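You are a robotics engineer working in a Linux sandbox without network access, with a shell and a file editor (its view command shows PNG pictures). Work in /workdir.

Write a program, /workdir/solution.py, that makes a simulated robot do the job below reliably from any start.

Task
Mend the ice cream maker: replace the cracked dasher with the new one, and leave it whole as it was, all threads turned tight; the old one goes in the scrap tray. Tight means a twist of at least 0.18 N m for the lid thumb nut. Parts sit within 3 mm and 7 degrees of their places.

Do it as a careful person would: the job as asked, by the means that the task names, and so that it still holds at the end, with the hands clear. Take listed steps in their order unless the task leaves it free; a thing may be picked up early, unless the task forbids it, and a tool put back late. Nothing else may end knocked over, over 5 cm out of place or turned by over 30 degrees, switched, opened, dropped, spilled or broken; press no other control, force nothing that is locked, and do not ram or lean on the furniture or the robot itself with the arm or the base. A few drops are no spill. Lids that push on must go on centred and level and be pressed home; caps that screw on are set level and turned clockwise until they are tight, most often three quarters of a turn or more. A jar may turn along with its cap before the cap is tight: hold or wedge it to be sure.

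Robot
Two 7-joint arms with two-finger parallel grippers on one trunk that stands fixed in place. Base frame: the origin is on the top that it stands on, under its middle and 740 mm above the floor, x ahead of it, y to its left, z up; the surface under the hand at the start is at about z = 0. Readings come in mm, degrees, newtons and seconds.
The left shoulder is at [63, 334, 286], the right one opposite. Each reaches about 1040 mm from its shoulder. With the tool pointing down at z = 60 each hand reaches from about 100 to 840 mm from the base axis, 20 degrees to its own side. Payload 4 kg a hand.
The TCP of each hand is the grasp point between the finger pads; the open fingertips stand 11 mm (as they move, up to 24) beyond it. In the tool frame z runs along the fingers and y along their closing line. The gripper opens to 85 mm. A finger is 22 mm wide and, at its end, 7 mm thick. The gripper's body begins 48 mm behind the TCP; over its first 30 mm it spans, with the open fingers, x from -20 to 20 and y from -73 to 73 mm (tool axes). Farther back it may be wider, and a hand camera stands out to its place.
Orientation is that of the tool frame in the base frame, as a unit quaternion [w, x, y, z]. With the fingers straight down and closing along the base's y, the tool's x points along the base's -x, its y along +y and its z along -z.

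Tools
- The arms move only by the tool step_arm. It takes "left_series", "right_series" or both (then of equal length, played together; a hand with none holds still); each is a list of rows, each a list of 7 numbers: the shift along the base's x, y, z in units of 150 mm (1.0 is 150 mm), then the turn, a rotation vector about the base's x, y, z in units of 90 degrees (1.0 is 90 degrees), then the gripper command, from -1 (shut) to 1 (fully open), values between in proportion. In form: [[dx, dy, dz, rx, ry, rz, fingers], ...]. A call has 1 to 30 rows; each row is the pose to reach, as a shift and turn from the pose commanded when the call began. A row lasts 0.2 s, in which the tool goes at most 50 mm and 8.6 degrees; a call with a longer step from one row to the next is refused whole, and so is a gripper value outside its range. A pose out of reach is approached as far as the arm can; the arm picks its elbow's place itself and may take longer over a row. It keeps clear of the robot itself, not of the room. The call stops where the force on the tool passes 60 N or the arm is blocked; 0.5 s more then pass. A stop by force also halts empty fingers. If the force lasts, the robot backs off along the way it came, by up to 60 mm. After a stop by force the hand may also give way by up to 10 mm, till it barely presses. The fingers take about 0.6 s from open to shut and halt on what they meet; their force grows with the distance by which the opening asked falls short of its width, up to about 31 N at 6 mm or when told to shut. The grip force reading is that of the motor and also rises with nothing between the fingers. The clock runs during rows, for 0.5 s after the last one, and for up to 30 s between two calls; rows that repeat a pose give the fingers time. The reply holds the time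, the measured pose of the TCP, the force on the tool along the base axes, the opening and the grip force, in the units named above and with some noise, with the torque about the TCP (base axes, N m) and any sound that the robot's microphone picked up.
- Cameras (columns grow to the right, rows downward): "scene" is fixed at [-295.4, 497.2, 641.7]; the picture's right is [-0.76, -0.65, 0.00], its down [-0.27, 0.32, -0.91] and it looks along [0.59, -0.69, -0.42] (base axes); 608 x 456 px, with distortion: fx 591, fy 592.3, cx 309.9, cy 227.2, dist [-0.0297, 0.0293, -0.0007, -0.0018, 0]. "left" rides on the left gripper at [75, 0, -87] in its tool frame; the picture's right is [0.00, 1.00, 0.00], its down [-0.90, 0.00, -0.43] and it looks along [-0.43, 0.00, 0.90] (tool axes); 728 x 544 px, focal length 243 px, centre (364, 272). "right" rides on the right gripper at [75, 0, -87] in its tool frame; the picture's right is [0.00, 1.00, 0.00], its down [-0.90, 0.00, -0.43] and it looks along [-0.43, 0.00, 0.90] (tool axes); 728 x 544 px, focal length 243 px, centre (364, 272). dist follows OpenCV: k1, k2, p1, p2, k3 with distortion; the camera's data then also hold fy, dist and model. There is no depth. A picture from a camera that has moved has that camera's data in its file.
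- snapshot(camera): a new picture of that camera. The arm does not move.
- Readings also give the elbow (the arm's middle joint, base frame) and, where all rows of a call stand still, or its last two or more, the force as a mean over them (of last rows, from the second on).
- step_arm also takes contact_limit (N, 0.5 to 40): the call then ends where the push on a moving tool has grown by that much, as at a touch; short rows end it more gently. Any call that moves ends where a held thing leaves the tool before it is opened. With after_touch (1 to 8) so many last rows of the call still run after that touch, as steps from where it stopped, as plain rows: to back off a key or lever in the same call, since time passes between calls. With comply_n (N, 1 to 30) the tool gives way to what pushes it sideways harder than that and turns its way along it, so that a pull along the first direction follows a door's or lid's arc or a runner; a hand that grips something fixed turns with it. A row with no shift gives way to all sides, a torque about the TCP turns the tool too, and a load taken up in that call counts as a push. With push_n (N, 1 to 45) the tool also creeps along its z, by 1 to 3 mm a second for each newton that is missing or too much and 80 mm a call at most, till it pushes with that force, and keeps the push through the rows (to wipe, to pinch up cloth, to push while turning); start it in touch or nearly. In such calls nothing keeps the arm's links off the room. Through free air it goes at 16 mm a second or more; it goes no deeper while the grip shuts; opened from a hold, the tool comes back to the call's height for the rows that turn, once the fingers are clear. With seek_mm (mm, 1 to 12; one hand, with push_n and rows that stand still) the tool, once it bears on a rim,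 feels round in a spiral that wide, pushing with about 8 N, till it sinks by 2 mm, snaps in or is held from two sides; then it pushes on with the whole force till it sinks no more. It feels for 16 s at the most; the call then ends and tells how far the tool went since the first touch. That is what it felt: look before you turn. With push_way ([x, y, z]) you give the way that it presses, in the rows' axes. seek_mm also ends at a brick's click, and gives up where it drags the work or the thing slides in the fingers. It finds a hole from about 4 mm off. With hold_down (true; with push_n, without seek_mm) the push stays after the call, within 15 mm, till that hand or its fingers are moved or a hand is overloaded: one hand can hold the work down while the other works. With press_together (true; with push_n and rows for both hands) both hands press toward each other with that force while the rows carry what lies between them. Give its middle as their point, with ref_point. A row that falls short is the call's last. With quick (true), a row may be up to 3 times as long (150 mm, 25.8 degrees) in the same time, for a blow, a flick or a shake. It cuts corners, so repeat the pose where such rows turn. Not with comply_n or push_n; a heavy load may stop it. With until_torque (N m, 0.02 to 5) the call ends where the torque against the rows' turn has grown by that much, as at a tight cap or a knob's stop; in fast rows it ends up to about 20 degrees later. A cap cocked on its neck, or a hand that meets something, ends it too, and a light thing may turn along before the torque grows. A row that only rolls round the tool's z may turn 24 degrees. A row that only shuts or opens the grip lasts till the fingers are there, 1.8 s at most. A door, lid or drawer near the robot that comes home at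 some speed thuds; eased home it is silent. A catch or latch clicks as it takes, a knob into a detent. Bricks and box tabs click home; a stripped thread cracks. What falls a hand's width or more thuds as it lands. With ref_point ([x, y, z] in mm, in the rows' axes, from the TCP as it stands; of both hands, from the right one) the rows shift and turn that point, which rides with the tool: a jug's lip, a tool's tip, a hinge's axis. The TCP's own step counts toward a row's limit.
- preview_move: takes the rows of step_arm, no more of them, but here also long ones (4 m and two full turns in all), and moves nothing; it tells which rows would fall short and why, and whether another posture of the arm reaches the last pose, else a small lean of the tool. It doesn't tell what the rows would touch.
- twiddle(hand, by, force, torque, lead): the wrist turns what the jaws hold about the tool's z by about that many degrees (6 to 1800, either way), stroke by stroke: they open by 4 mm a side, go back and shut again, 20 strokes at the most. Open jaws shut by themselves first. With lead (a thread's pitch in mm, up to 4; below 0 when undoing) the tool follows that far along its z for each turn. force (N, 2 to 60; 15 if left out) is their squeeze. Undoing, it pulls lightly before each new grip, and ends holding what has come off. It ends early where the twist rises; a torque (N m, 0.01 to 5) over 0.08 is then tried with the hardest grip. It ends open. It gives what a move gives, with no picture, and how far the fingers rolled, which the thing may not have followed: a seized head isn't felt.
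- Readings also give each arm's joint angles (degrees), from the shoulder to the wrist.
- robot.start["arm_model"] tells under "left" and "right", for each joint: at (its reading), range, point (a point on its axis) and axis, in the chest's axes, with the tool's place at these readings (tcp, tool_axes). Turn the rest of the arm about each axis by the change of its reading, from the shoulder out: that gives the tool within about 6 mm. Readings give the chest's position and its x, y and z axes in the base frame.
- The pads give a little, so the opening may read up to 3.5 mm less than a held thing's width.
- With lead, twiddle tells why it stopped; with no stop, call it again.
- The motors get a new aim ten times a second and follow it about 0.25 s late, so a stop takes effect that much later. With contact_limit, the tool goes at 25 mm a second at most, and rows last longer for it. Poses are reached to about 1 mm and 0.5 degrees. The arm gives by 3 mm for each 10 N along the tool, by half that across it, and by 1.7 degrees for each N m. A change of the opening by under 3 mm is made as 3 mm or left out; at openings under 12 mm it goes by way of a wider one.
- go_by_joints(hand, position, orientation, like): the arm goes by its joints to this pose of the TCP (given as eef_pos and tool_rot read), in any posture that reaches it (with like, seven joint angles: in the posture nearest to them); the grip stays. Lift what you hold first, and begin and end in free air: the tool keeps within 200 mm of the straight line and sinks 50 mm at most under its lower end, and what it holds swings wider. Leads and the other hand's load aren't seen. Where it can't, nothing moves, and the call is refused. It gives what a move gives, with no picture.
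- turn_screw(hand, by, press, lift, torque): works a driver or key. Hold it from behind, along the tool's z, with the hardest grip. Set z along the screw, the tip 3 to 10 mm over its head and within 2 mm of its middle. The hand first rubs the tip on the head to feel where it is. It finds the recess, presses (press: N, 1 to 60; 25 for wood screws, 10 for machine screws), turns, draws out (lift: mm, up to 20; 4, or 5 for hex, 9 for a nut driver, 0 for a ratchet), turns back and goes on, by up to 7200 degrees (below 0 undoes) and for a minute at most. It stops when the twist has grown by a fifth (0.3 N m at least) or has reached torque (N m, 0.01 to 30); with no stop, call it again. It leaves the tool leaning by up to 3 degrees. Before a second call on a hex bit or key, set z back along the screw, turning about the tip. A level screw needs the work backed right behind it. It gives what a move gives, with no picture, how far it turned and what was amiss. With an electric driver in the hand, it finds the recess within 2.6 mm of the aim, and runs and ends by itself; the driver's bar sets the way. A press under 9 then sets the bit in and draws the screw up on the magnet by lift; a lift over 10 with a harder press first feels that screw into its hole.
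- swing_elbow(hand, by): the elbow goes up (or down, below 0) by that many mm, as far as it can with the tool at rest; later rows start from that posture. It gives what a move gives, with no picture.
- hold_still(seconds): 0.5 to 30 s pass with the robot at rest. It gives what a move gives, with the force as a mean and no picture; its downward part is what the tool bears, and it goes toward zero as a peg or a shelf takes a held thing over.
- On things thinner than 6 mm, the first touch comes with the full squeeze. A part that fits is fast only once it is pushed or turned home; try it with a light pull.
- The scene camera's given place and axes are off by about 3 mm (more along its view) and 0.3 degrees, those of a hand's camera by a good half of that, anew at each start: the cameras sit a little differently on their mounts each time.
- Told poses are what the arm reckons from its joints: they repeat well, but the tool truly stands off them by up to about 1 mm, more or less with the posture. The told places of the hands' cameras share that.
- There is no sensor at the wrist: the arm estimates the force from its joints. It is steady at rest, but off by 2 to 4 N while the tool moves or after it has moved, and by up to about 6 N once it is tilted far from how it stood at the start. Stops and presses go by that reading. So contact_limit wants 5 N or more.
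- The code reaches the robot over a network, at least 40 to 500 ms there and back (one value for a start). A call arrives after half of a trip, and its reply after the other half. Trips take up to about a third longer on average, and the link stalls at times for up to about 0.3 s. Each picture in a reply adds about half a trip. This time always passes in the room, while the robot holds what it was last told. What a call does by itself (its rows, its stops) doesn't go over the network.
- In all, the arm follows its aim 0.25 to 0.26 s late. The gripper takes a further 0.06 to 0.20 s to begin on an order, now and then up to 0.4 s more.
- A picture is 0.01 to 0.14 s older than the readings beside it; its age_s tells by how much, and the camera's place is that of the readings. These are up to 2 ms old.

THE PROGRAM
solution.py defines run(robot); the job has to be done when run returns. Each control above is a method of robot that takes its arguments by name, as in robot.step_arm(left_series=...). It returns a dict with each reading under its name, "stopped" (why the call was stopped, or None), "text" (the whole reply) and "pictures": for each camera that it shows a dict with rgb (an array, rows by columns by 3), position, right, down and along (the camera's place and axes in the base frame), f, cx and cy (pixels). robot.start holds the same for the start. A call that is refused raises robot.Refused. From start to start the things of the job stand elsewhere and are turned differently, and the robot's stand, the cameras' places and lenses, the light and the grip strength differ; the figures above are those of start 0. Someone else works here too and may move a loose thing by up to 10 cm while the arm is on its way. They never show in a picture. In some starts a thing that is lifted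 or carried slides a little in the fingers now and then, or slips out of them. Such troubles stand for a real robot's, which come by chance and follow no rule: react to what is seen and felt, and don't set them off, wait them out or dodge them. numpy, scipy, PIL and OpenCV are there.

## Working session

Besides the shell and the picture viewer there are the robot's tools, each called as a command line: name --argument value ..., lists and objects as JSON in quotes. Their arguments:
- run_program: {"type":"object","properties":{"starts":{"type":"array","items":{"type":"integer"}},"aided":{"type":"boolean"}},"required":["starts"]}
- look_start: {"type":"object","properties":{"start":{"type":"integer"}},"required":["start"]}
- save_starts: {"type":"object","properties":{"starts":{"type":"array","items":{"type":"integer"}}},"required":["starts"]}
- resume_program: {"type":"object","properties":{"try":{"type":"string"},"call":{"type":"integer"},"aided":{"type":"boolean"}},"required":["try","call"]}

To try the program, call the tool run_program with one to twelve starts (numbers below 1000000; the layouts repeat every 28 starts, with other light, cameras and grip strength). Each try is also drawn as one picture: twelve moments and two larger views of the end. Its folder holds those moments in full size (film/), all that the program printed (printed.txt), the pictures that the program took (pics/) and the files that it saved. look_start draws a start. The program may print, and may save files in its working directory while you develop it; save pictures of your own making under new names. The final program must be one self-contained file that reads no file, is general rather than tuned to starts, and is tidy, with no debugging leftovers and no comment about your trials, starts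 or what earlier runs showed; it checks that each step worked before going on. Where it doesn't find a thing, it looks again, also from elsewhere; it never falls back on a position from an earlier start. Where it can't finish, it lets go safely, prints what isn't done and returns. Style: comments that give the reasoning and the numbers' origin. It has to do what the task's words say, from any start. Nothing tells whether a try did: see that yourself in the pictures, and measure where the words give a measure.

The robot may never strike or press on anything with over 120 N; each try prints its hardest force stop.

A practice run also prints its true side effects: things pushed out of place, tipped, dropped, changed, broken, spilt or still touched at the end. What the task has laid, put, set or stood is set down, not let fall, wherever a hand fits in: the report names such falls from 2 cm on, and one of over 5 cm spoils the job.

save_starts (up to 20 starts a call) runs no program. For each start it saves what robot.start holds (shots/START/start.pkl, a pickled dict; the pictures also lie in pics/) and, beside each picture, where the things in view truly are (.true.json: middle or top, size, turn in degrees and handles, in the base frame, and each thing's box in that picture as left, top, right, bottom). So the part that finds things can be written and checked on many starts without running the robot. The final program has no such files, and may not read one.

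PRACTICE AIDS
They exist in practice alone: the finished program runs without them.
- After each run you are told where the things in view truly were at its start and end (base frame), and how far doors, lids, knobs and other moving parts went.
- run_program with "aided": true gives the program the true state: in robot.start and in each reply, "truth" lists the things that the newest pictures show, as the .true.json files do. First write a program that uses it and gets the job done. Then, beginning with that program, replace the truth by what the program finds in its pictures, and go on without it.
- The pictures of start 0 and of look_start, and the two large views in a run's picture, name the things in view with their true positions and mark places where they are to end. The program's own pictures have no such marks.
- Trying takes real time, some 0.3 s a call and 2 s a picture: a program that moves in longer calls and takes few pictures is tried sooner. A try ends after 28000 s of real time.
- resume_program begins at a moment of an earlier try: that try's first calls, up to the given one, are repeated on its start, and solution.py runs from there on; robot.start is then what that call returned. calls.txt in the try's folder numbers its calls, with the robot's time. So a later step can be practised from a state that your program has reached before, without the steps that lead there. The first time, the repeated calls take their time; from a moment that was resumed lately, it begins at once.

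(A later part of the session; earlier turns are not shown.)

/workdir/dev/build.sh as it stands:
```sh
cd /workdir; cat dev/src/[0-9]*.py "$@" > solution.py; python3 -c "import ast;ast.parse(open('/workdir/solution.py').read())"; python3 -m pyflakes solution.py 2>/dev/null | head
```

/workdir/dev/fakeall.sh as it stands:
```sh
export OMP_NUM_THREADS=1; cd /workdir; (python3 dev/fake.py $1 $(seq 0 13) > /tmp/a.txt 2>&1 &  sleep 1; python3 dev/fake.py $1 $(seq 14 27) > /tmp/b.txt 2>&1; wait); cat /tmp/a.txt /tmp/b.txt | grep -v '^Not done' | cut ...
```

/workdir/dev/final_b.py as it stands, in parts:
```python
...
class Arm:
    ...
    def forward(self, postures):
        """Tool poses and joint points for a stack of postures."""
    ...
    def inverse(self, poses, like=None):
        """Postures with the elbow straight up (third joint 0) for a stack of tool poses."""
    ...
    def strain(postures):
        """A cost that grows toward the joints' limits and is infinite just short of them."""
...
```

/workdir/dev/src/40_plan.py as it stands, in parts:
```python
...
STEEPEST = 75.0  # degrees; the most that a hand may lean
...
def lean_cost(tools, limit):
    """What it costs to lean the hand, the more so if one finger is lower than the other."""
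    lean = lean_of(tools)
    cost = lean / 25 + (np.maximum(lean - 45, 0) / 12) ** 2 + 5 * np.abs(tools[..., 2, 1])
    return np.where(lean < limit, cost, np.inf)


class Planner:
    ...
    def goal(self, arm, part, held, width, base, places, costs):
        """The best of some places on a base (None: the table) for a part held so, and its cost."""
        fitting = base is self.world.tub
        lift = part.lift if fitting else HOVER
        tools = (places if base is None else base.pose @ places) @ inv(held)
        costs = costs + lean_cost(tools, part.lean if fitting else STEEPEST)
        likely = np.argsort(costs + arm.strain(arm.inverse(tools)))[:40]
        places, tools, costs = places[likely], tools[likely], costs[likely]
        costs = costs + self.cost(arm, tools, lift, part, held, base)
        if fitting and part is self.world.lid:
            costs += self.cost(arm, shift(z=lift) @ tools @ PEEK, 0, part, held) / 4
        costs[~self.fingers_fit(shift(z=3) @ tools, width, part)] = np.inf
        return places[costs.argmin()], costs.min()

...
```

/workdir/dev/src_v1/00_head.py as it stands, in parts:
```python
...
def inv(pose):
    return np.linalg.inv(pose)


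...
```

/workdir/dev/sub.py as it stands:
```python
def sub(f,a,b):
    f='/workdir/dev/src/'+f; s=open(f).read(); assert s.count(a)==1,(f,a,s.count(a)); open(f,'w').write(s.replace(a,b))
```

run_program --starts '[248,249,250,251,1003,2014,3025,4036,5047,6058,7069,8080]'

```text
start 248: the program ran to its end; ended at 846 s after 451 calls; force stops 0; side effects: none; picture: runs/063_start248/film.png
truly, at the start (base frame, mm): ice cream tub middle [230.0, -176.0, 68.0], turned -136.0 degrees; new dasher middle [321.0, -424.0, 82.0], turned -116.0 degrees; ice cream lid middle [230.0, -176.0, 134.0], turned -136.0 degrees; ice cream crank middle [214.0, -192.0, 176.0], turned -136.0 degrees; lid thumb nut middle [293.0, -115.0, 132.0], turned -136.0 degrees; lid thumb nut middle [167.0, -237.0, 132.0], turned -136.0 degrees; cracked dasher middle [230.0, -176.0, 94.0], turned -136.0 degrees; scrap top [304.0, 129.0, 4.0], turned -126.0 degrees; ice cream leaflet middle [550.0, -192.0, 133.0], turned -91.0 degrees; dasher holder middle [321.0, -424.0, 11.0], turned -116.0 degrees
truly, at the end (base frame, mm): ice cream tub middle [230.0, -176.0, 68.0], turned -137.0 degrees; new dasher middle [230.0, -175.0, 94.0], turned -136.0 degrees; ice cream lid middle [231.0, -176.0, 134.0], turned -136.0 degrees; ice cream crank middle [215.0, -192.0, 176.0], turned -136.0 degrees; lid thumb nut middle [294.0, -115.0, 131.0], turned 160.0 degrees; lid thumb nut middle [166.0, -236.0, 131.0], turned -85.0 degrees; cracked dasher middle [311.0, 136.0, 9.0], turned -40.0 degrees; scrap top [308.0, 137.0, 4.0], turned -130.0 degrees; dasher holder middle [321.0, -424.0, 11.0], turned -116.0 degrees; ice cream leaflet middle [550.0, -192.0, 133.0],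 turned -91.0 degrees; scrap tray middle [308.0, 137.0, 15.0], turned -130.0 degrees
Trying to put on the crank: the crank is not where it was.
Trying to put on the crank: the fingers closed to 0 mm instead of on the crank.

start 249: the program ran to its end; ended at 882 s after 417 calls; force stops 0; side effects: none; picture: runs/063_start249/film.png
truly, at the start (base frame, mm): ice cream tub middle [228.0, -197.0, 68.0], turned -15.0 degrees; new dasher middle [211.0, -415.0, 82.0], turned -76.0 degrees; ice cream lid middle [228.0, -197.0, 134.0], turned -15.0 degrees; ice cream crank middle [250.0, -203.0, 176.0], turned -15.0 degrees; lid thumb nut middle [143.0, -173.0, 132.0], turned -15.0 degrees; lid thumb nut middle [313.0, -220.0, 132.0], turned -15.0 degrees; cracked dasher middle [228.0, -197.0, 94.0], turned -15.0 degrees; scrap top [241.0, 42.0, 4.0], turned -101.0 degrees; ice cream leaflet middle [482.0, -200.0, 133.0], turned -86.0 degrees; dasher holder middle [211.0, -415.0, 11.0], turned -76.0 degrees; scrap tray middle [241.0, 42.0, 15.0], turned -101.0 degrees
truly, at the end (base frame, mm): ice cream tub middle [227.0, -197.0, 68.0], turned -16.0 degrees; ice cream lid middle [227.0, -198.0, 134.0], turned -15.0 degrees; ice cream crank middle [249.0, -204.0, 176.0], turned -15.0 degrees; lid thumb nut middle [143.0, -173.0, 131.0], turned -36.0 degrees; lid thumb nut middle [312.0, -221.0, 131.0], turned -91.0 degrees; cracked dasher middle [230.0, 49.0, 9.0], turned -161.0 degrees; scrap top [240.0, 43.0, 4.0], turned -101.0 degrees; ice cream leaflet middle [482.0, -200.0, 133.0], turned -86.0 degrees; dasher holder middle [211.0, -415.0, 11.0], turned -76.0 degrees; scrap tray middle [240.0, 43.0, 15.0], turned -101.0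 degrees

start 250: the program ran to its end; ended at 854 s after 441 calls; force stops 0; side effects: none; picture: runs/063_start250/film.png
truly, at the start (base frame, mm): ice cream tub middle [288.0, -82.0, 68.0], turned -149.0 degrees; new dasher middle [189.0, -380.0, 82.0], turned -127.0 degrees; ice cream lid middle [288.0, -82.0, 134.0], turned -149.0 degrees; ice cream crank middle [269.0, -94.0, 176.0], turned -149.0 degrees; lid thumb nut middle [364.0, -37.0, 132.0], turned -149.0 degrees; lid thumb nut middle [213.0, -128.0, 132.0], turned -149.0 degrees; cracked dasher middle [288.0, -82.0, 94.0], turned -149.0 degrees; scrap top [321.0, 256.0, 4.0], turned -90.0 degrees; ice cream leaflet middle [538.0, 6.0, 133.0], turned -91.0 degrees; scrap tray middle [321.0, 256.0, 15.0], turned -90.0 degrees; dasher holder middle [189.0, -380.0, 11.0], turned -127.0 degrees
truly, at the end (base frame, mm): ice cream tub middle [288.0, -83.0, 68.0], turned -149.0 degrees; new dasher middle [288.0, -82.0, 94.0], turned 31.0 degrees; ice cream lid middle [287.0, -83.0, 134.0], turned -149.0 degrees; ice cream crank middle [269.0, -94.0, 176.0], turned -149.0 degrees; lid thumb nut middle [364.0, -38.0, 131.0], turned 154.0 degrees; lid thumb nut middle [212.0, -128.0, 131.0], turned 163.0 degrees; cracked dasher middle [320.0, 257.0, 9.0], turned 179.0 degrees; scrap top [321.0, 256.0, 4.0], turned -90.0 degrees; ice cream leaflet middle [538.0, 6.0, 133.0], turned -91.0 degrees; scrap tray middle [321.0, 256.0, 15.0], turned -90.0 degrees; dasher holder middle [189.0, -380.0, 11.0], turned -127.0 degrees
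Trying to put on the lid: the lid is not where it was.

start 251: the program ran to its end; ended at 846 s after 416 calls; force stops 0; side effects: none; picture: runs/063_start251/film.png
truly, at the start (base frame, mm): ice cream tub middle [317.0, -217.0, 68.0], turned -37.0 degrees; new dasher middle [243.0, -457.0, 82.0], turned -113.0 degrees; ice cream lid middle [317.0, -217.0, 134.0], turned -37.0 degrees; ice cream crank middle [335.0, -231.0, 176.0], turned -37.0 degrees; lid thumb nut middle [247.0, -164.0, 132.0], turned -37.0 degrees; lid thumb nut middle [387.0, -271.0, 132.0], turned -37.0 degrees; cracked dasher middle [317.0, -217.0, 94.0], turned -37.0 degrees; scrap top [458.0, 149.0, 4.0], turned -73.0 degrees; ice cream leaflet middle [590.0, -226.0, 133.0], turned -98.0 degrees; scrap tray middle [458.0, 149.0, 15.0], turned -73.0 degrees; dasher holder middle [243.0, -457.0, 11.0], turned -113.0 degrees
truly, at the end (base frame, mm): ice cream tub middle [315.0, -216.0, 68.0], turned -36.0 degrees; new dasher middle [315.0, -217.0, 94.0], turned -37.0 degrees; ice cream lid middle [315.0, -217.0, 134.0], turned -37.0 degrees; ice cream crank middle [334.0, -230.0, 176.0], turned -36.0 degrees; lid thumb nut middle [245.0, -164.0, 131.0], turned -63.0 degrees; lid thumb nut middle [386.0, -269.0, 131.0], turned -104.0 degrees; cracked dasher middle [458.0, 148.0, 9.0], turned 17.0 degrees; scrap top [458.0, 149.0, 4.0], turned -73.0 degrees; ice cream leaflet middle [590.0, -226.0, 133.0], turned -98.0 degrees; dasher holder middle [243.0, -457.0, 11.0], turned -113.0 degrees
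Trying to put on the crank: the crank is not where it was.

start 1003: the program ran to its end; ended at 824 s after 446 calls; force stops 0; side effects: none; picture: runs/063_start1003/film.png
truly, at the start (base frame, mm): ice cream tub middle [212.0, -60.0, 68.0], turned -140.0 degrees; new dasher middle [313.0, -368.0, 82.0], turned -93.0 degrees; ice cream lid middle [212.0, -60.0, 134.0], turned -140.0 degrees; ice cream crank middle [195.0, -74.0, 176.0], turned -140.0 degrees; lid thumb nut middle [279.0, -3.0, 132.0], turned -140.0 degrees; lid thumb nut middle [145.0, -116.0, 132.0], turned -140.0 degrees; cracked dasher middle [212.0, -60.0, 94.0], turned -140.0 degrees; scrap top [445.0, 254.0, 4.0], turned -82.0 degrees; ice cream leaflet middle [511.0, -179.0, 133.0], turned -96.0 degrees; scrap tray middle [445.0, 254.0, 15.0], turned -82.0 degrees; dasher holder middle [313.0, -368.0, 11.0], turned -93.0 degrees
truly, at the end (base frame, mm): ice cream tub middle [211.0, -58.0, 68.0], turned -141.0 degrees; new dasher middle [212.0, -58.0, 94.0], turned 38.0 degrees; ice cream lid middle [212.0, -58.0, 134.0], turned -142.0 degrees; ice cream crank middle [195.0, -72.0, 176.0], turned -141.0 degrees; lid thumb nut middle [280.0, -3.0, 131.0], turned -162.0 degrees; lid thumb nut middle [143.0, -113.0, 131.0], turned 143.0 degrees; cracked dasher middle [446.0, 253.0, 9.0], turned 8.0 degrees; scrap top [445.0, 254.0, 4.0], turned -82.0 degrees; ice cream leaflet middle [511.0, -179.0, 133.0], turned -96.0 degrees; dasher holder middle [312.0, -368.0, 11.0], turned -93.0 degrees; scrap tray middle [445.0, 254.0, 15.0], turned -82.0 degrees

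start 2014: the program ran to its end; ended at 886 s after 438 calls; force stops 0; side effects: none; picture: runs/063_start2014/film.png
truly, at the start (base frame, mm): ice cream tub middle [288.0, -82.0, 68.0], turned -149.0 degrees; new dasher middle [189.0, -380.0, 82.0], turned -127.0 degrees; ice cream lid middle [288.0, -82.0, 134.0], turned -149.0 degrees; ice cream crank middle [269.0, -94.0, 176.0], turned -149.0 degrees; lid thumb nut middle [364.0, -37.0, 132.0], turned -149.0 degrees; lid thumb nut middle [213.0, -128.0, 132.0], turned -149.0 degrees; cracked dasher middle [288.0, -82.0, 94.0], turned -149.0 degrees; scrap top [321.0, 256.0, 4.0], turned -90.0 degrees; ice cream leaflet middle [538.0, 6.0, 133.0], turned -91.0 degrees; scrap tray middle [321.0, 256.0, 15.0], turned -90.0 degrees; dasher holder middle [189.0, -380.0, 11.0], turned -127.0 degrees
truly, at the end (base frame, mm): ice cream tub middle [289.0, -83.0, 68.0], turned -148.0 degrees; new dasher middle [289.0, -83.0, 94.0], turned 31.0 degrees; ice cream lid middle [289.0, -82.0, 134.0], turned -148.0 degrees; ice cream crank middle [270.0, -94.0, 176.0], turned -149.0 degrees; lid thumb nut middle [364.0, -37.0, 131.0], turned 167.0 degrees; lid thumb nut middle [214.0, -129.0, 131.0], turned 164.0 degrees; cracked dasher middle [321.0, 255.0, 9.0], turned 180.0 degrees; scrap top [321.0, 256.0, 4.0], turned -90.0 degrees; ice cream leaflet middle [538.0, 6.0, 133.0], turned -91.0 degrees; scrap tray middle [321.0, 256.0, 15.0], turned -90.0 degrees; dasher holder middle [189.0, -380.0, 11.0], turned -127.0 degrees

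start 3025: the program ran to its end; ended at 790 s after 403 calls; force stops 0; side effects: none; picture: runs/063_start3025/film.png
truly, at the start (base frame, mm): ice cream tub middle [292.0, -105.0, 68.0], turned -21.0 degrees; new dasher middle [306.0, -304.0, 82.0], turned -76.0 degrees; ice cream lid middle [292.0, -105.0, 134.0], turned -21.0 degrees; ice cream crank middle [313.0, -113.0, 176.0], turned -21.0 degrees; lid thumb nut middle [210.0, -73.0, 132.0], turned -21.0 degrees; lid thumb nut middle [374.0, -136.0, 132.0], turned -21.0 degrees; cracked dasher middle [292.0, -105.0, 94.0], turned -21.0 degrees; scrap top [550.0, 187.0, 4.0], turned -52.0 degrees; ice cream leaflet middle [572.0, -176.0, 133.0], turned -99.0 degrees; dasher holder middle [306.0, -304.0, 11.0], turned -76.0 degrees; scrap tray middle [550.0, 187.0, 15.0], turned -52.0 degrees
truly, at the end (base frame, mm): ice cream tub middle [292.0, -104.0, 68.0], turned -21.0 degrees; new dasher middle [292.0, -104.0, 94.0], turned -21.0 degrees; ice cream lid middle [293.0, -103.0, 134.0], turned -21.0 degrees; ice cream crank middle [313.0, -112.0, 176.0], turned -21.0 degrees; lid thumb nut middle [210.0, -72.0, 131.0], turned -38.0 degrees; lid thumb nut middle [374.0, -135.0, 131.0], turned -72.0 degrees; cracked dasher middle [550.0, 187.0, 9.0], turned -142.0 degrees; scrap top [550.0, 187.0, 4.0], turned -52.0 degrees; dasher holder middle [306.0, -304.0, 11.0], turned -76.0 degrees; ice cream leaflet middle [572.0, -176.0, 133.0], turned -99.0 degrees

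start 4036: the program ran to its end; ended at 728 s after 376 calls; force stops 0; side effects: none; picture: runs/063_start4036/film.png
truly, at the start (base frame, mm): ice cream tub middle [232.0, -245.0, 68.0], turned -90.0 degrees; new dasher middle [362.0, -325.0, 82.0], turned -87.0 degrees; ice cream lid middle [232.0, -245.0, 134.0], turned -90.0 degrees; ice cream crank middle [231.0, -268.0, 176.0], turned -90.0 degrees; lid thumb nut middle [232.0, -157.0, 132.0], turned -90.0 degrees; lid thumb nut middle [231.0, -333.0, 132.0], turned -90.0 degrees; cracked dasher middle [232.0, -245.0, 94.0], turned -90.0 degrees; scrap top [253.0, 105.0, 4.0], turned -94.0 degrees; dasher holder middle [362.0, -325.0, 11.0], turned -87.0 degrees; ice cream leaflet middle [599.0, -292.0, 133.0], turned -92.0 degrees
truly, at the end (base frame, mm): ice cream tub middle [231.0, -244.0, 68.0], turned -91.0 degrees; new dasher middle [231.0, -244.0, 94.0], turned -91.0 degrees; ice cream lid middle [231.0, -243.0, 134.0], turned -91.0 degrees; ice cream crank middle [230.0, -267.0, 176.0], turned -91.0 degrees; lid thumb nut middle [232.0, -156.0, 131.0], turned -177.0 degrees; lid thumb nut middle [230.0, -332.0, 131.0], turned -135.0 degrees; cracked dasher middle [252.0, 105.0, 9.0], turned -4.0 degrees; scrap top [253.0, 105.0, 4.0], turned -94.0 degrees; dasher holder middle [361.0, -325.0, 11.0], turned -87.0 degrees; ice cream leaflet middle [599.0, -292.0, 133.0], turned -92.0 degrees; scrap tray middle [253.0, 105.0, 15.0], turned -94.0 degrees

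start 5047: the program ran to its end; ended at 769 s after 412 calls; force stops 0; side effects: none; picture: runs/063_start5047/film.png
truly, at the start (base frame, mm): ice cream tub middle [409.0, 186.0, 68.0], turned -174.0 degrees; new dasher middle [278.0, 35.0, 82.0], turned -177.0 degrees; ice cream lid middle [409.0, 186.0, 134.0], turned -174.0 degrees; ice cream crank middle [386.0, 184.0, 176.0], turned -174.0 degrees; lid thumb nut middle [497.0, 195.0, 132.0], turned -174.0 degrees; lid thumb nut middle [321.0, 177.0, 132.0], turned -174.0 degrees; cracked dasher middle [409.0, 186.0, 94.0], turned -174.0 degrees; scrap top [531.0, -22.0, 4.0], turned -162.0 degrees; ice cream leaflet middle [550.0, -277.0, 133.0], turned 171.0 degrees; scrap tray middle [531.0, -22.0, 15.0], turned -162.0 degrees; dasher holder middle [278.0, 35.0, 11.0], turned -177.0 degrees
truly, at the end (base frame, mm): ice cream tub middle [408.0, 186.0, 68.0], turned -174.0 degrees; new dasher middle [408.0, 186.0, 94.0], turned -175.0 degrees; ice cream lid middle [408.0, 185.0, 134.0], turned -175.0 degrees; ice cream crank middle [386.0, 183.0, 176.0], turned -174.0 degrees; lid thumb nut middle [496.0, 194.0, 131.0], turned 166.0 degrees; lid thumb nut middle [321.0, 177.0, 131.0], turned 95.0 degrees; cracked dasher middle [530.0, -22.0, 9.0], turned -72.0 degrees; scrap top [531.0, -22.0, 4.0], turned -162.0 degrees; dasher holder middle [278.0, 35.0, 11.0], turned -177.0 degrees; scrap tray middle [531.0, -22.0, 15.0], turned -162.0 degrees; ice cream leaflet middle [550.0, -277.0, 133.0], turned 171.0 degrees

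start 6058: the program ran to its end; ended at 853 s after 432 calls; force stops 0; side effects: none; picture: runs/063_start6058/film.png
truly, at the start (base frame, mm): ice cream tub middle [439.0, -168.0, 68.0], turned -98.0 degrees; new dasher middle [451.0, -497.0, 82.0], turned -74.0 degrees; ice cream lid middle [439.0, -168.0, 134.0], turned -98.0 degrees; ice cream crank middle [436.0, -191.0, 176.0], turned -98.0 degrees; lid thumb nut middle [451.0, -81.0, 132.0], turned -98.0 degrees; lid thumb nut middle [427.0, -256.0, 132.0], turned -98.0 degrees; cracked dasher middle [439.0, -168.0, 94.0], turned -98.0 degrees; scrap top [245.0, 71.0, 4.0], turned -66.0 degrees; ice cream leaflet middle [629.0, 43.0, 133.0], turned -43.0 degrees; dasher holder middle [451.0, -497.0, 11.0], turned -74.0 degrees; scrap tray middle [245.0, 71.0, 15.0], turned -66.0 degrees
truly, at the end (base frame, mm): ice cream tub middle [440.0, -168.0, 68.0], turned -98.0 degrees; new dasher middle [440.0, -169.0, 94.0], turned -98.0 degrees; ice cream lid middle [441.0, -169.0, 134.0], turned -98.0 degrees; ice cream crank middle [438.0, -192.0, 176.0], turned -97.0 degrees; lid thumb nut middle [452.0, -81.0, 131.0], turned -112.0 degrees; lid thumb nut middle [428.0, -256.0, 131.0], turned -114.0 degrees; cracked dasher middle [246.0, 69.0, 9.0], turned -157.0 degrees; scrap top [245.0, 71.0, 4.0], turned -66.0 degrees; ice cream leaflet middle [629.0, 43.0, 133.0], turned -43.0 degrees; scrap tray middle [245.0, 71.0, 15.0], turned -66.0 degrees; dasher holder middle [451.0, -497.0, 11.0], turned -74.0 degrees

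start 7069: the program ran to its end; ended at 834 s after 422 calls; force stops 0; side effects: none; picture: runs/063_start7069/film.png
truly, at the start (base frame, mm): ice cream tub middle [223.0, -149.0, 68.0], turned -76.0 degrees; new dasher middle [236.0, -366.0, 82.0], turned -55.0 degrees; ice cream lid middle [223.0, -149.0, 134.0], turned -76.0 degrees; ice cream crank middle [229.0, -171.0, 176.0], turned -76.0 degrees; lid thumb nut middle [203.0, -64.0, 132.0], turned -76.0 degrees; lid thumb nut middle [244.0, -235.0, 132.0], turned -76.0 degrees; cracked dasher middle [223.0, -149.0, 94.0], turned -76.0 degrees; scrap top [325.0, 120.0, 4.0], turned -118.0 degrees; dasher holder middle [236.0, -366.0, 11.0], turned -55.0 degrees; ice cream leaflet middle [628.0, -168.0, 133.0], turned -94.0 degrees; scrap tray middle [325.0, 120.0, 15.0], turned -118.0 degrees
truly, at the end (base frame, mm): ice cream tub middle [223.0, -149.0, 68.0], turned -77.0 degrees; new dasher middle [223.0, -149.0, 94.0], turned -77.0 degrees; ice cream lid middle [223.0, -149.0, 134.0], turned -77.0 degrees; ice cream crank middle [228.0, -170.0, 176.0], turned -77.0 degrees; lid thumb nut middle [203.0, -64.0, 131.0], turned -123.0 degrees; lid thumb nut middle [243.0, -235.0, 131.0], turned -127.0 degrees; cracked dasher middle [324.0, 118.0, 9.0], turned -28.0 degrees; dasher holder middle [237.0, -366.0, 11.0], turned -55.0 degrees; scrap tray middle [325.0, 120.0, 15.0], turned -118.0 degrees; ice cream leaflet middle [628.0, -168.0, 133.0], turned -94.0 degrees
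Trying to put on the lid: the lid slipped out of the fingers.
Trying to put on the crank: the crank slipped out of the fingers.

start 8080: the program ran to its end; ended at 954 s after 426 calls; force stops 0; side effects: none; picture: runs/063_start8080/film.png
truly, at the start (base frame, mm): ice cream tub middle [240.0, -137.0, 68.0], turned -80.0 degrees; new dasher middle [241.0, -328.0, 82.0], turned -107.0 degrees; ice cream lid middle [240.0, -137.0, 134.0], turned -80.0 degrees; ice cream crank middle [244.0, -159.0, 176.0], turned -80.0 degrees; lid thumb nut middle [225.0, -50.0, 132.0], turned -80.0 degrees; lid thumb nut middle [255.0, -223.0, 132.0], turned -80.0 degrees; cracked dasher middle [240.0, -137.0, 94.0], turned -80.0 degrees; scrap top [465.0, 196.0, 4.0], turned -107.0 degrees; scrap tray middle [465.0, 196.0, 15.0], turned -107.0 degrees; ice cream leaflet middle [531.0, -175.0, 133.0], turned -72.0 degrees; dasher holder middle [241.0, -328.0, 11.0], turned -107.0 degrees
truly, at the end (base frame, mm): ice cream tub middle [239.0, -136.0, 68.0], turned -80.0 degrees; new dasher middle [239.0, -135.0, 94.0], turned -80.0 degrees; ice cream lid middle [239.0, -135.0, 134.0], turned -80.0 degrees; ice cream crank middle [244.0, -157.0, 176.0], turned -80.0 degrees; lid thumb nut middle [225.0, -49.0, 131.0], turned 125.0 degrees; lid thumb nut middle [254.0, -222.0, 131.0], turned -112.0 degrees; cracked dasher middle [464.0, 198.0, 9.0], turned 162.0 degrees; dasher holder middle [241.0, -328.0, 11.0], turned -107.0 degrees; ice cream leaflet middle [531.0, -175.0, 133.0], turned -72.0 degrees
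```

View /workdir/runs/063_start249/film.png

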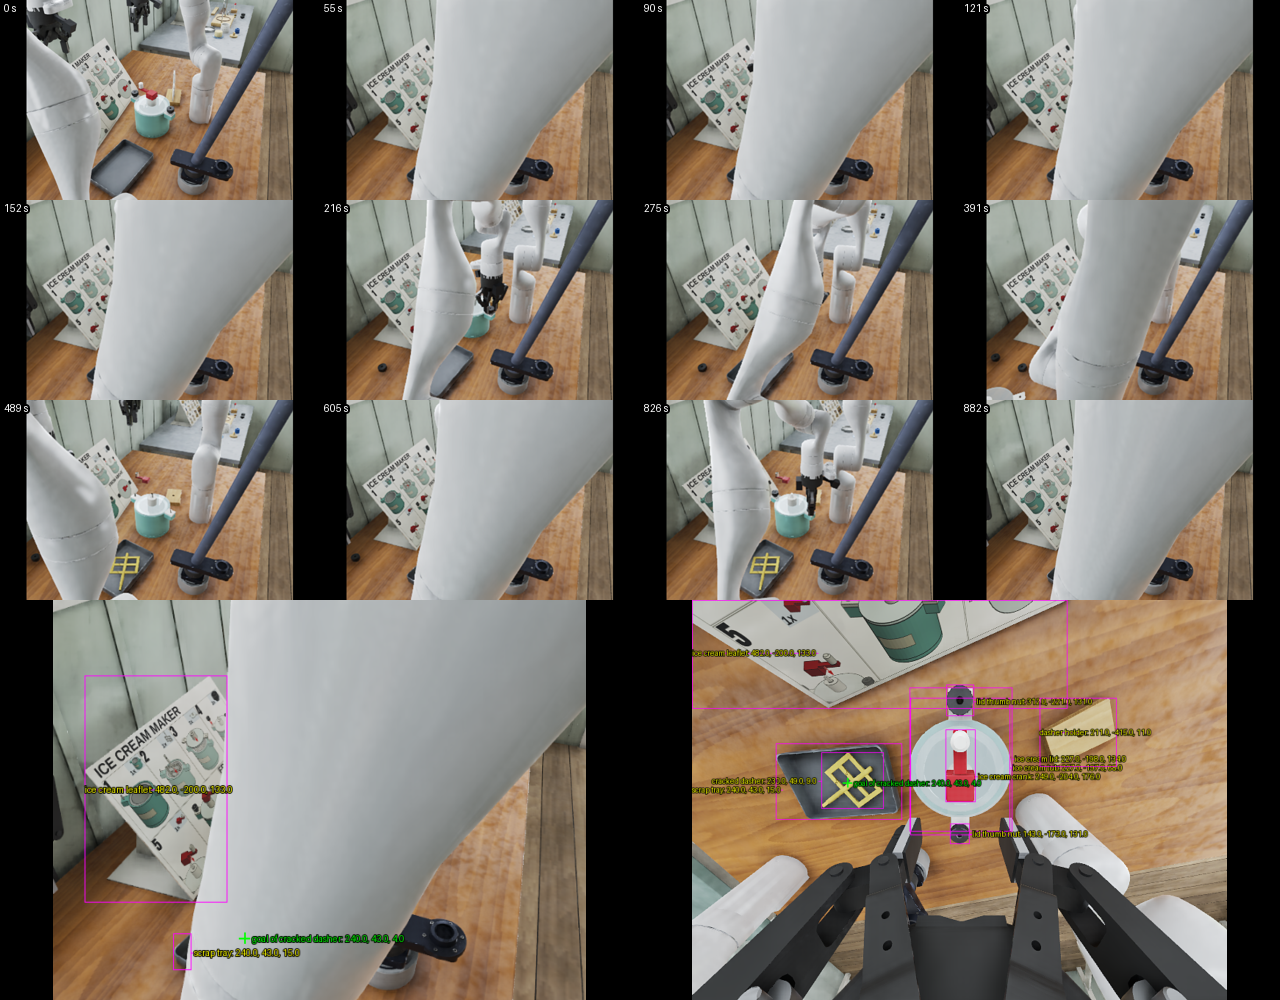

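```bash
cd /workdir && awk '{c=substr($4,1,2); if(c=="sn") printf " [%d]", $1; else if (c=="go") printf "g"; else printf "."}' runs/063_start8080/calls.txt; echo; echo; awk '{c=substr($4,1,2); if(c=="sn") printf " [%d]", $1; else if (c=="go") printf "g"; else printf "."}' runs/062_start240/calls.txt; echo; echo;  awk '{c=substr($4,1,2); if(c=="sn") printf " [%d]", $1; else if (c=="go") printf "g"; else printf "."}' runs/063_start248/calls.txt; ls runs/063_start248/pics | tail -30 | tr '\n' ' '; bash dev/build.sh dev/log.py
```

```text
..g [4]gg [7]gg [10].....gg [18]..... [24].gg. [29].................................ggg [66]..... [72].g. [76].............................ggg [109]..... [115]gg. [119].....gg [127]..... [133]gggg [138].....gggg [148]..... [154]gg. [158]......g [166]....... [174].. [177]...... [184]....... [192]g.g. [197].....gg [205]...... [212]ggg. [217].....g.g [226].................................... [263]... [267]...... [274]... [278]...... [285]... [289]... [293]..............g. [310].....gg [318]............................................. [364]... [368]...... [375]...... [382]........ [391]... [395]... [399].....gggg. [410]......g [418]...... [425].

..g [4]gg [7]gg [10].....gg [18]..... [24].gg. [29].................................ggg [66]..... [72].g. [76].............................ggg [109]..... [115]gg. [119].....gg [127]..... [133]gggg [138].....gggg [148]..... [154]gg. [158]......g [166]....... [174]g.g. [179].....gg [187]...... [194].g. [198].....gg [206]............................................. [252]... [256]... [260]... [264]... [268]........ [277]... [281]......g. [290]......g [298].................................... [335]... [339]... [343]... [347]... [351]... [355]...... [362].....gg. [371]......g [379]...... [386].

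g [2]gg [5]gg [8].....gg [16]..... [22]gggg [27]..........................................gg [72]..... [78].g. [82]..............................g [114]..... [120]..g. [125].....gg [133]..... [139]ggg. [144]......gggg [155]..... [161]ggg. [166].....gg [174]....... [182]gg. [186].....g.g [195]...... [202]g.gg. [208].......g [217].................................................... [270]... [274]..... [280]... [284]... [288]... [292]...... [299]......g. [308]......g [316]....................................... [356]... [360]... [364]... [368]... [372]......... [382]..... [388]........gggg. [402].g [405]g [407]g [409]g [411]g [413]g [415]......g. [424]g [426]g [428]g [430]g [432]g [434]......g [442]...... [449].447_right.json 447_right.png 450_right.json 450_right.png 453_right.json 453_right.png 455_right.json 455_right.png 457_right.json 457_right.png 459_right.json 459_right.png 461_right.json 461_right.png 471_right.json 471_right.png 473_right.json 473_right.png 475_right.json 475_right.png 477_right.json 477_right.png 479_right.json 479_right.png 481_right.json 481_right.png 490_right.json 490_right.png 497_right.json 497_right.png 
```

run_program --starts '[248,235]' --aided true

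```text
start 248: the program ran to its end; ended at 924 s after 494 calls; force stops 0; side effects: none; picture: runs/064_start248/film.png
truly, at the start (base frame, mm): ice cream tub middle [230.0, -176.0, 68.0], turned -136.0 degrees; new dasher middle [321.0, -424.0, 82.0], turned -116.0 degrees; ice cream lid middle [230.0, -176.0, 134.0], turned -136.0 degrees; ice cream crank middle [214.0, -192.0, 176.0], turned -136.0 degrees; lid thumb nut middle [293.0, -115.0, 132.0], turned -136.0 degrees; lid thumb nut middle [167.0, -237.0, 132.0], turned -136.0 degrees; cracked dasher middle [230.0, -176.0, 94.0], turned -136.0 degrees; scrap top [304.0, 129.0, 4.0], turned -126.0 degrees; ice cream leaflet middle [550.0, -192.0, 133.0], turned -91.0 degrees; dasher holder middle [321.0, -424.0, 11.0], turned -116.0 degrees
truly, at the end (base frame, mm): ice cream tub middle [230.0, -176.0, 68.0], turned -137.0 degrees; new dasher middle [231.0, -177.0, 94.0], turned -136.0 degrees; ice cream lid middle [230.0, -177.0, 134.0], turned -137.0 degrees; ice cream crank middle [215.0, -193.0, 176.0], turned -137.0 degrees; lid thumb nut middle [294.0, -116.0, 131.0], turned 162.0 degrees; lid thumb nut middle [166.0, -237.0, 131.0], turned -85.0 degrees; cracked dasher middle [304.0, 130.0, 9.0], turned -36.0 degrees; scrap top [304.0, 129.0, 4.0], turned -126.0 degrees; ice cream leaflet middle [550.0, -192.0, 133.0], turned -91.0 degrees; dasher holder middle [321.0, -424.0, 11.0], turned -116.0 degrees; scrap tray middle [304.0, 129.0, 15.0], turned -126.0 degrees
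Trying to take off the crank: the crank slipped out of the fingers.
t 924.0

start 235: the program ran to its end; ended at 3326 s after 781 calls; force stops 0; side effects: ic worn on the floor; picture: runs/064_start235/film.png
truly, at the start (base frame, mm): ice cream tub middle [369.0, -402.0, 68.0], turned -73.0 degrees; new dasher middle [106.0, -487.0, 82.0], turned -106.0 degrees; ice cream lid middle [369.0, -402.0, 134.0], turned -73.0 degrees; ice cream crank middle [376.0, -423.0, 176.0], turned -73.0 degrees; lid thumb nut middle [344.0, -317.0, 132.0], turned -73.0 degrees; lid thumb nut middle [395.0, -486.0, 132.0], turned -73.0 degrees; cracked dasher middle [369.0, -402.0, 94.0], turned -73.0 degrees; scrap top [337.0, -142.0, 4.0], turned 98.0 degrees; ice cream leaflet middle [631.0, -186.0, 133.0], turned -92.0 degrees; scrap tray middle [337.0, -142.0, 15.0], turned 98.0 degrees
truly, at the end (base frame, mm): ice cream tub middle [369.0, -401.0, 68.0], turned -73.0 degrees; new dasher middle [106.0, -487.0, 82.0], turned -106.0 degrees; ice cream lid middle [610.0, -630.0, 19.0], turned -135.0 degrees; ice cream crank middle [543.0, -480.0, 23.0], turned 0.0 degrees; lid thumb nut middle [340.0, -600.0, 11.0], turned -119.0 degrees; lid thumb nut middle [460.0, -570.0, 11.0], turned -76.0 degrees; scrap top [337.0, -142.0, 4.0], turned 98.0 degrees; dasher holder middle [106.0, -487.0, 11.0], turned -106.0 degrees
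Trying to lay the cracked dasher in the scrap tray: the cracked dasher slipped out of the fingers.
Trying to lay the cracked dasher in the scrap tray: the cracked dasher is not to be seen.
Trying to lay the cracked dasher in the scrap tray: the cracked dasher is not to be seen.
Trying to lay the cracked dasher in the scrap tray: the cracked dasher is not to be seen.
Trying to lay the cracked dasher in the scrap tray: the cracked dasher is not to be seen.
Trying to lay the cracked dasher in the scrap tray: the cracked dasher is not to be seen.
Trying to lay the cracked dasher in the scrap tray: the cracked dasher is not to be seen.
Trying to lay the cracked dasher in the scrap tray: the cracked dasher is not to be seen.
Trying to lay the cracked dasher in the scrap tray: the cracked dasher is not to be seen.
Trying to lay the cracked dasher in the scrap tray: the cracked dasher is not to be seen.
Trying to lay the cracked dasher in the scrap tray: the cracked dasher is not to be seen.
Trying to lay the cracked dasher in the scrap tray: the cracked dasher is not to be seen.
Not done: lay the cracked dasher in the scrap tray; put in the new dasher; put on the lid; screw the first thumb nut tight; screw the second thumb nut tight; put on the crank.
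t 3325.6
```

```bash
cd /workdir && grep -m1 -B28 -A3 "TROUBLE" runs/064_start235/log.txt | cut -c1-200; python3 - <<'EOF'
import pickle
L=pickle.load(open('runs/064_start235/looks.pkl','rb')); print(L[-1]['table'].round())
EOF
sed -n '/^def table_outline/,/^class\|^def [a-su-z]/p' dev/src/30_vision.py
```

```text
      follow lid True 0.96 moved [0.3 0.1 0. ] [0. 0. 0.] true-est [-0.3 -0.1 -0. ] yaw -135/-135.0 tilt 0/0.0
==== lay the cracked dasher in the scrap tray call 124
      SWING dev 0 room plan 36 real 36 from [-28  54   1  60  -1  66 -16] to [ -1  33   0  85  12 100  16]
125 302.6 r swing<swing<travel [ 375.3 -398.1  250.1] [   0.   -39.7 -163.1] f [-0.1  0.6  0.5] tz -0.13 gap 60.5 q [-1 33  0 86 12 99 16]
      SWING dev 2 room plan 29 real 29 from [ -1  33   0  85  12 100  16] to [-1 36  0 89 12 94 15]
126 303.7 r swing<swing<travel [ 375.5 -399.3  209.2] [  -0.1  -40.1 -163.2] f [-0.1  0.8 -1.3] tz -0.01 gap 60.5 q [-2 36  0 89 12 94 15]
127 305.1 r jaws<jaws<approach [ 375.5 -399.2  209.4] [  -0.1  -39.9 -163.2] f [-0.2  0.7 -1.2] tz 0.0 gap 85.3 q [-2 36  0 89 12 94 15]
128 LOOK look014.png right look<inspect<approach
      follow tub True 0.87 moved [-0.7  0.3 -0.8] [ 0.  0. -0.] true-est [0.3 0.2 1.2] yaw -73/-73.3 tilt 0/0.0
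      follow cracked dasher True 0.90 moved [ 0. -0.  0.] [ 0.   0.1 -0.1] true-est [ 0.2  0.2 -0. ] yaw -73/-73.4 tilt 0/0.1
129 307.4 r move<approach<pick [ 374.9 -399.2  193.5] [  -0.1  -40.1 -163.2] f [-0.8  0.9 -0.7] tz -0.04 gap 33.5 q [-2 37  0 90 12 92 14]
130 310.1 r feel<approach<pick [ 375.3 -399.2  148.7] [  -0.2  -40.2 -163.2] f [-0.7 -0.7 -1.2] tz -0.14 gap 33.5 q [-2 41  0 92 12 85 13]
131 311.5 r jaws<jaws<grip [ 375.4 -399.2  148.9] [  -0.1  -40.1 -163.2] f [-0.7 -0.5 -1. ] tz -0.13 gap 10.1 q [-2 41  0 92 12 85 13]
132 316.1 r feel<pick<take [ 374.6 -399.2  245.8] [  -0.1  -40.1 -163.2] f [-2.4 -0.1 -1.4] tz -0.14 gap 10.1 q [-2 34  0 86 12 99 16]
133 316.9 r pick<take<scrap [ 374.5 -399.5  283.9] [  -0.1  -40.1 -163.2] f [-0.7  0.8 -1. ] tz -0.18 gap 10.1 q [ -2  31   0  82  12 105  17]
134 318.1 r travel<go<bring [ 374.7 -398.9  323.9] [  -0.   -40.1 -163.1] f [-2.7  1.6 -1.7] tz -0.04 gap 10.1 q [ -1  29   0  78  12 111  19]
      SWING dev 0 room plan 26 real 26 from [ -1  29   0  78  12 111  19] to [  74   24    0  108 -148  -78   37]
      SWING dev 0 room plan 26 real 26 from [ -1  29   0  78  12 111  19] to [ 36  27   0  93 -68  17  28]
      SWING dev 0 room plan 32 real 32 from [ -1  29   0  78  12 111  19] to [ 17  28   0  85 -28  64  23]
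135 321.4 r swing<swing<swing [511.1 -52.9 252.7] [ -23.1   10.  -153. ] f [-1.   0.9  0.9] tz -0.01 gap 10.1 q [ 18  28   0  85 -28  64  23]
      SWING dev 1 room plan 25 real 24 from [ 17  28   0  85 -28  64  23] to [ 36  27   0  93 -68  17  28]
136 324.7 r swing<swing<swing [577.7 151.9 330.3] [-47.8  32.  170.7] f [0.2 0.3 2.7] tz 0.26 gap 10.1 q [ 36  27  -1  93 -67  16  28]
      SWING dev 1 room plan 27 real 27 from [ 36  27   0  93 -68  17  28] to [  74   24    0  108 -148  -78   37]
      SWING dev 1 room plan 33 real 33 from [ 36  27   0  93 -68  17  28] to [  55   25    0  101 -108  -30   33]
      SWING dev 1 room plan 38 real 38 from [ 36  27   0  93 -68  17  28] to [ 46  26   0  97 -88  -7  30]
137 326.9 r swing<swing<swing [580.7 150.5 328.8] [-51.5  30.7 149.5] f [0.3 2.5 3.3] tz -0.11 gap 10.1 q [ 46  26   0  97 -90  -7  32]
      SWING dev 2 room plan 33 real 33 from [ 46  26   0  97 -88  -7  30] to [  55   25    0  101 -108  -30   33]
138 328.8 r swing<swing<swing [554.4 113.  300. ] [-46.9  29.2 137. ] f [ 0.6 -0.6  2.4] tz 0.22 gap 0.0 q [  51   25   -2  100 -101  -25   31] heard: thud stopped (right hand): the held thing left th
!!!! TROUBLE the cracked dasher slipped out of the fingers
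139 330.0 r jaws<jaws<back_off [554.2 112.9 300.9] [-46.9  29.2 136.7] f [ 0.2 -0.7  2.2] tz 0.25 gap 24.1 q [  51   26   -2  100 -101  -26   31] heard: thud, thud, thud
      SWING dev 0 room plan 83 real 83 from [  51   26   -2  100 -101  -26   31] to [ 41  35   0  54   0  91 -41]
      SWING dev 0 room plan 84 real 84 from [  51   26   -2  100 -101  -26   31] to [ 46  30  -1  77 -51  33  -5]
[[ 110.  420.]
 [  13.  361.]
 [ -64.   29.]
 [ -64.  -29.]
 [  13. -361.]
 [ 190. -650.]
 [ 570. -900.]
 [ 760. -900.]
 [ 760. -400.]
 [ 750.  410.]
 [ 570.  420.]]
def table_outline(views):
    """The corners of the wooden top, as far as it has been seen."""
    grid = np.dstack([*np.mgrid[0:1100:10, -900:900:10], np.zeros((110, 180))])
    seen = np.zeros(grid.shape[:2], np.uint8)
    for view in views:
        flat = cv2.remap(view.wood.astype(np.uint8), view.project(grid).astype(np.float32), None, cv2.INTER_NEAREST)
        seen |= cv2.morphologyEx(flat, cv2.MORPH_OPEN, np.ones((6, 6)))
    feet = TRUNK.points[TRUNK.points[:, 2] < 10]
    points = np.vstack([grid[seen > 0], feet])[:, :2]
    return points[ConvexHull(points).vertices]


class Eyes:
```

View /workdir/runs/064_start235/film.png

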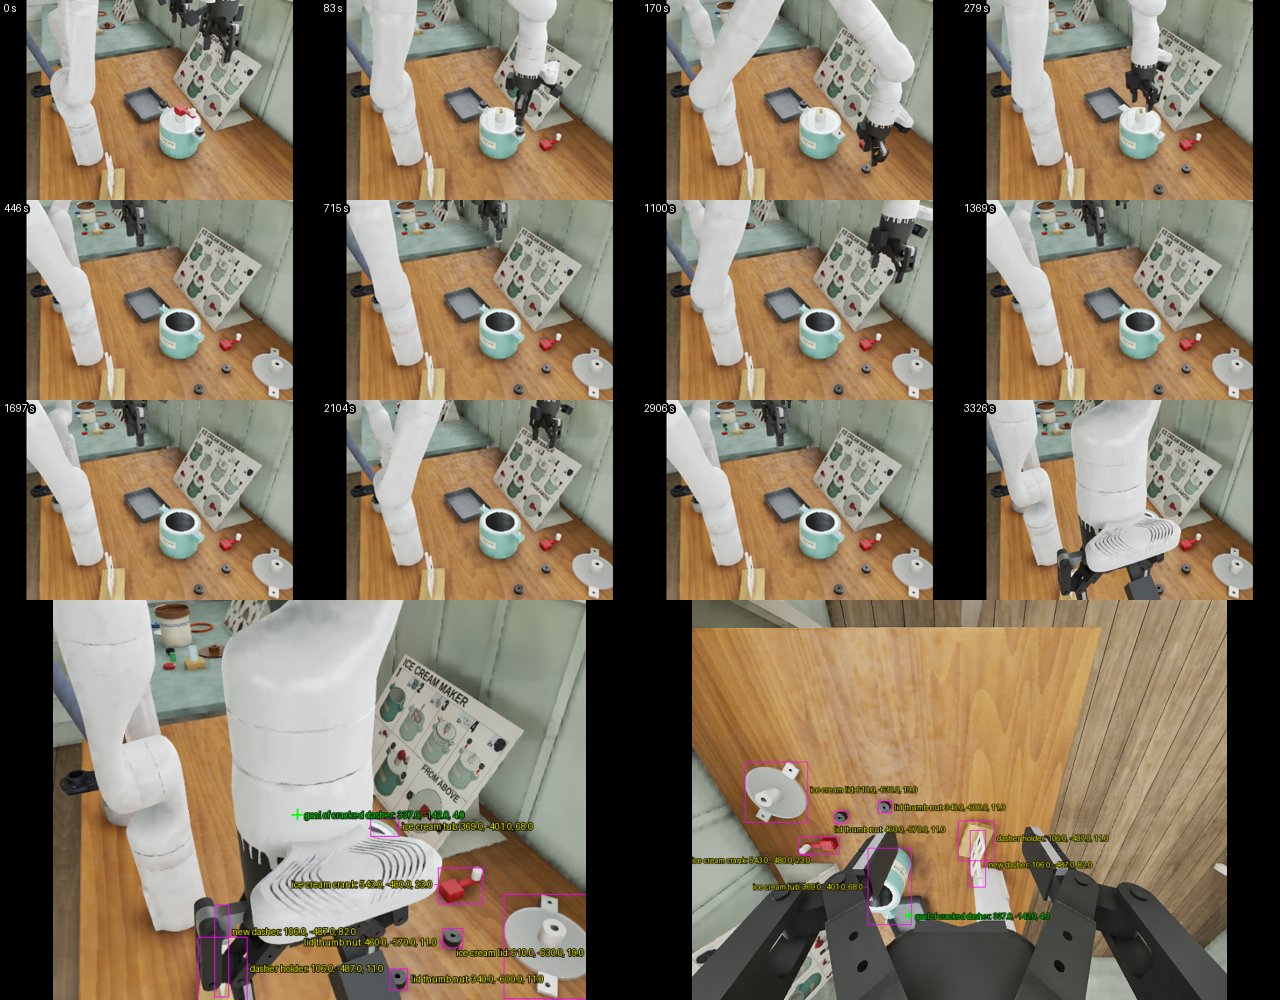

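```bash
cd /workdir/dev && cp -r src src_b && python3 - <<'EOF'
from sub import sub
sub('40_plan.py', """        costs = costs + lean_cost(tools, part.lean if fitting else STEEPEST)
        likely = np.argsort(costs + arm.strain(arm.inverse(tools)))[:40]
""", """        start, postures = part.pose @ inv(held), arm.inverse(tools)
        # If the wrist has to turn over on the way, the part is swung high and wide of the straight line.
        bulge = arm.forward((arm.inverse(start[None]) + postures) / 2)[0] - (start + tools) / 2
        costs = costs + lean_cost(tools, part.lean if fitting else STEEPEST) + (norm(bulge[:, :3, 3], axis=1) / 130) ** 2
        likely = np.argsort(costs + arm.strain(postures))[:40]
""")
EOF
cd .. && bash dev/fakeall.sh
```

```text
0 sim 496 cpu 8 R0 R0 R0 R0 R40 R10 R0 R0 R0 R0 320 [] 260/106 188/146 242/132 370/74 402/121 350/70 284/57 145/27 238/33 181/106 inset 130
1 sim 518 cpu 9 L0 L0 L0 R0 L50 R0 R0 L0 L0 L0 320 [] 268/56 323/104 220/85 393/42 495/195 205/38 456/48 229/44 140/55 189/42 inset 175
2 sim 519 cpu 9 R0 L0 R0 L0 R50 R10 L0 L0 R0 R0 320 [] 277/46 317/132 231/132 745/92 457/173 330/76 493/55 280/68 267/35 193/38 inset 160
3 sim 514 cpu 9 R0 R0 L0 R0 R50 R10 R0 R0 L0 R0 320 [] 273/61 257/171 282/169 571/80 383/147 411/68 555/78 255/32 197/21 195/46 inset 71
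4 sim 517 cpu 10 L0 L0 L0 R0 R50 R0 R0 L10 L0 L0 320 [] 280/38 470/163 229/185 442/78 719/145 156/28 631/111 383/49 126/26 203/26 inset 165
5 sim 505 cpu 10 R0 R0 R0 R0 R50 R0 R0 R0 R0 R0 320 [] 319/41 328/132 293/133 712/101 405/150 317/55 517/71 340/60 292/48 239/33 inset 187
6 sim 543 cpu 9 R0 L0 R0 R0 R50 R10 R0 L0 R0 R0 210 [] 269/52 433/172 275/135 512/85 437/146 213/53 475/95 424/68 272/36 186/35 inset 157
7 sim 503 cpu 9 L0 L0 L0 L0 L50 L0 L0 L0 L0 L0 320 [] 277/36 397/175 247/119 517/64 340/148 201/30 565/70 440/61 225/28 198/25 inset 109
8 sim 520 cpu 10 R0 R0 L0 R0 L50 R0 R0 R0 L0 R0 320 [] 299/72 266/85 360/142 613/71 331/245 411/92 493/48 265/68 204/24 221/57 inset 142
9 sim 519 cpu 11 R0 R0 L0 L0 L40 R10 L0 R0 L0 R0 320 [] 304/38 212/191 371/112 565/64 506/99 400/67 494/54 133/24 366/66 196/25 inset 56
10 sim 498 cpu 9 R0 R0 R0 R10 L40 R0 R10 R0 R0 R0 320 [] 296/32 236/137 356/128 367/58 396/85 405/77 234/37 238/32 329/32 192/26 inset 28
11 sim 508 cpu 10 R0 R0 R0 R0 R50 R10 R0 R0 R0 R0 320 [] 261/77 195/131 399/156 381/51 1209/211 301/51 440/62 230/31 399/66 206/78 inset 45
12 sim 535 cpu 9 R0 L0 R0 R0 L50 R0 R0 L10 R0 R0 210 [] 274/38 478/150 299/163 462/68 473/54 346/151 498/83 383/122 299/44 315/46 inset 28
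13 sim 519 cpu 9 R0 L0 L0 R0 R50 R10 R0 L0 L0 R0 320 [] 268/39 325/144 353/143 463/71 478/122 231/62 487/91 292/27 305/62 214/38 inset 151
14 sim 509 cpu 9 R0 R0 R0 R0 R40 R0 R0 R0 R0 R0 320 [] 270/39 296/195 367/140 610/112 436/125 356/83 399/106 201/31 347/43 186/25 inset 160
15 sim 546 cpu 9 R0 L0 L0 R0 R50 R0 R0 L0 L0 R0 180 [] 297/43 361/109 191/133 371/52 502/127 370/63 473/74 395/87 133/38 185/22 inset 183
16 sim 510 cpu 9 R0 R0 R0 R0 L40 R10 R0 R0 R0 R0 320 [] 302/93 346/159 363/183 431/52 661/198 205/44 510/67 382/52 275/48 219/79 inset 145
17 sim 504 cpu 8 R0 R0 R0 R0 R60 R0 R0 R0 R0 R0 320 [] 277/65 427/157 268/157 425/74 603/122 339/78 360/93 391/48 250/34 194/50 inset 192
18 sim 529 cpu 9 R0 L0 R0 R0 R50 R0 R0 L0 R0 R0 220 [] 288/42 292/188 193/165 402/51 456/149 310/121 291/64 244/62 228/33 205/26 inset 195
19 sim 505 cpu 9 R0 R0 R0 R0 R40 R0 R0 R0 R0 R0 320 [] 254/132 191/107 210/161 456/54 564/186 394/67 521/65 228/36 152/17 212/125 inset 161
20 sim 506 cpu 8 L0 L0 L0 L0 L40 L0 L0 L0 L0 L0 320 [] 298/28 211/151 350/156 438/79 396/148 302/56 274/75 132/15 264/54 197/17 inset 229
21 sim 510 cpu 9 L0 L0 L0 L0 L50 L0 L0 L0 L0 L0 320 [] 270/35 417/144 340/94 392/51 409/118 299/124 385/44 165/19 256/69 192/24 inset 199
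22 sim 570 cpu 9 R0 L0 R0 R0 R40 R10 R0 L0 R0 R0 160 [] 296/39 226/149 301/144 384/48 425/138 380/105 357/49 178/70 300/40 245/32 inset 87
23 sim 522 cpu 9 R0 L0 L0 R0 R50 R0 R0 L0 L0 R0 320 [] 269/35 279/112 227/101 379/51 431/134 351/69 474/63 161/20 162/52 195/25 inset 147
24 sim 547 cpu 10 R0 L0 L0 L0 R50 R0 L0 L0 L0 R0 170 [] 298/56 276/54 263/62 773/95 445/156 352/90 509/60 276/48 180/101 217/44 inset 168
25 sim 529 cpu 11 R0 R0 L0 L0 R50 R10 L0 R0 L10 L0 320 [] 478/70 399/158 308/130 684/84 373/172 312/72 482/88 320/51 301/45 390/42 inset 119
26 sim 515 cpu 10 R0 R0 R0 R0 R40 R20 R0 R0 R0 R0 320 [] 271/38 302/147 383/153 521/87 759/186 411/82 342/80 298/45 252/33 187/23 inset 77
27 sim 498 cpu 8 R0 R0 R0 R0 R40 R0 R0 R0 R0 R0 320 [] 290/106 258/146 185/109 425/46 446/104 338/66 550/69 173/18 157/21 175/106 inset 5
```

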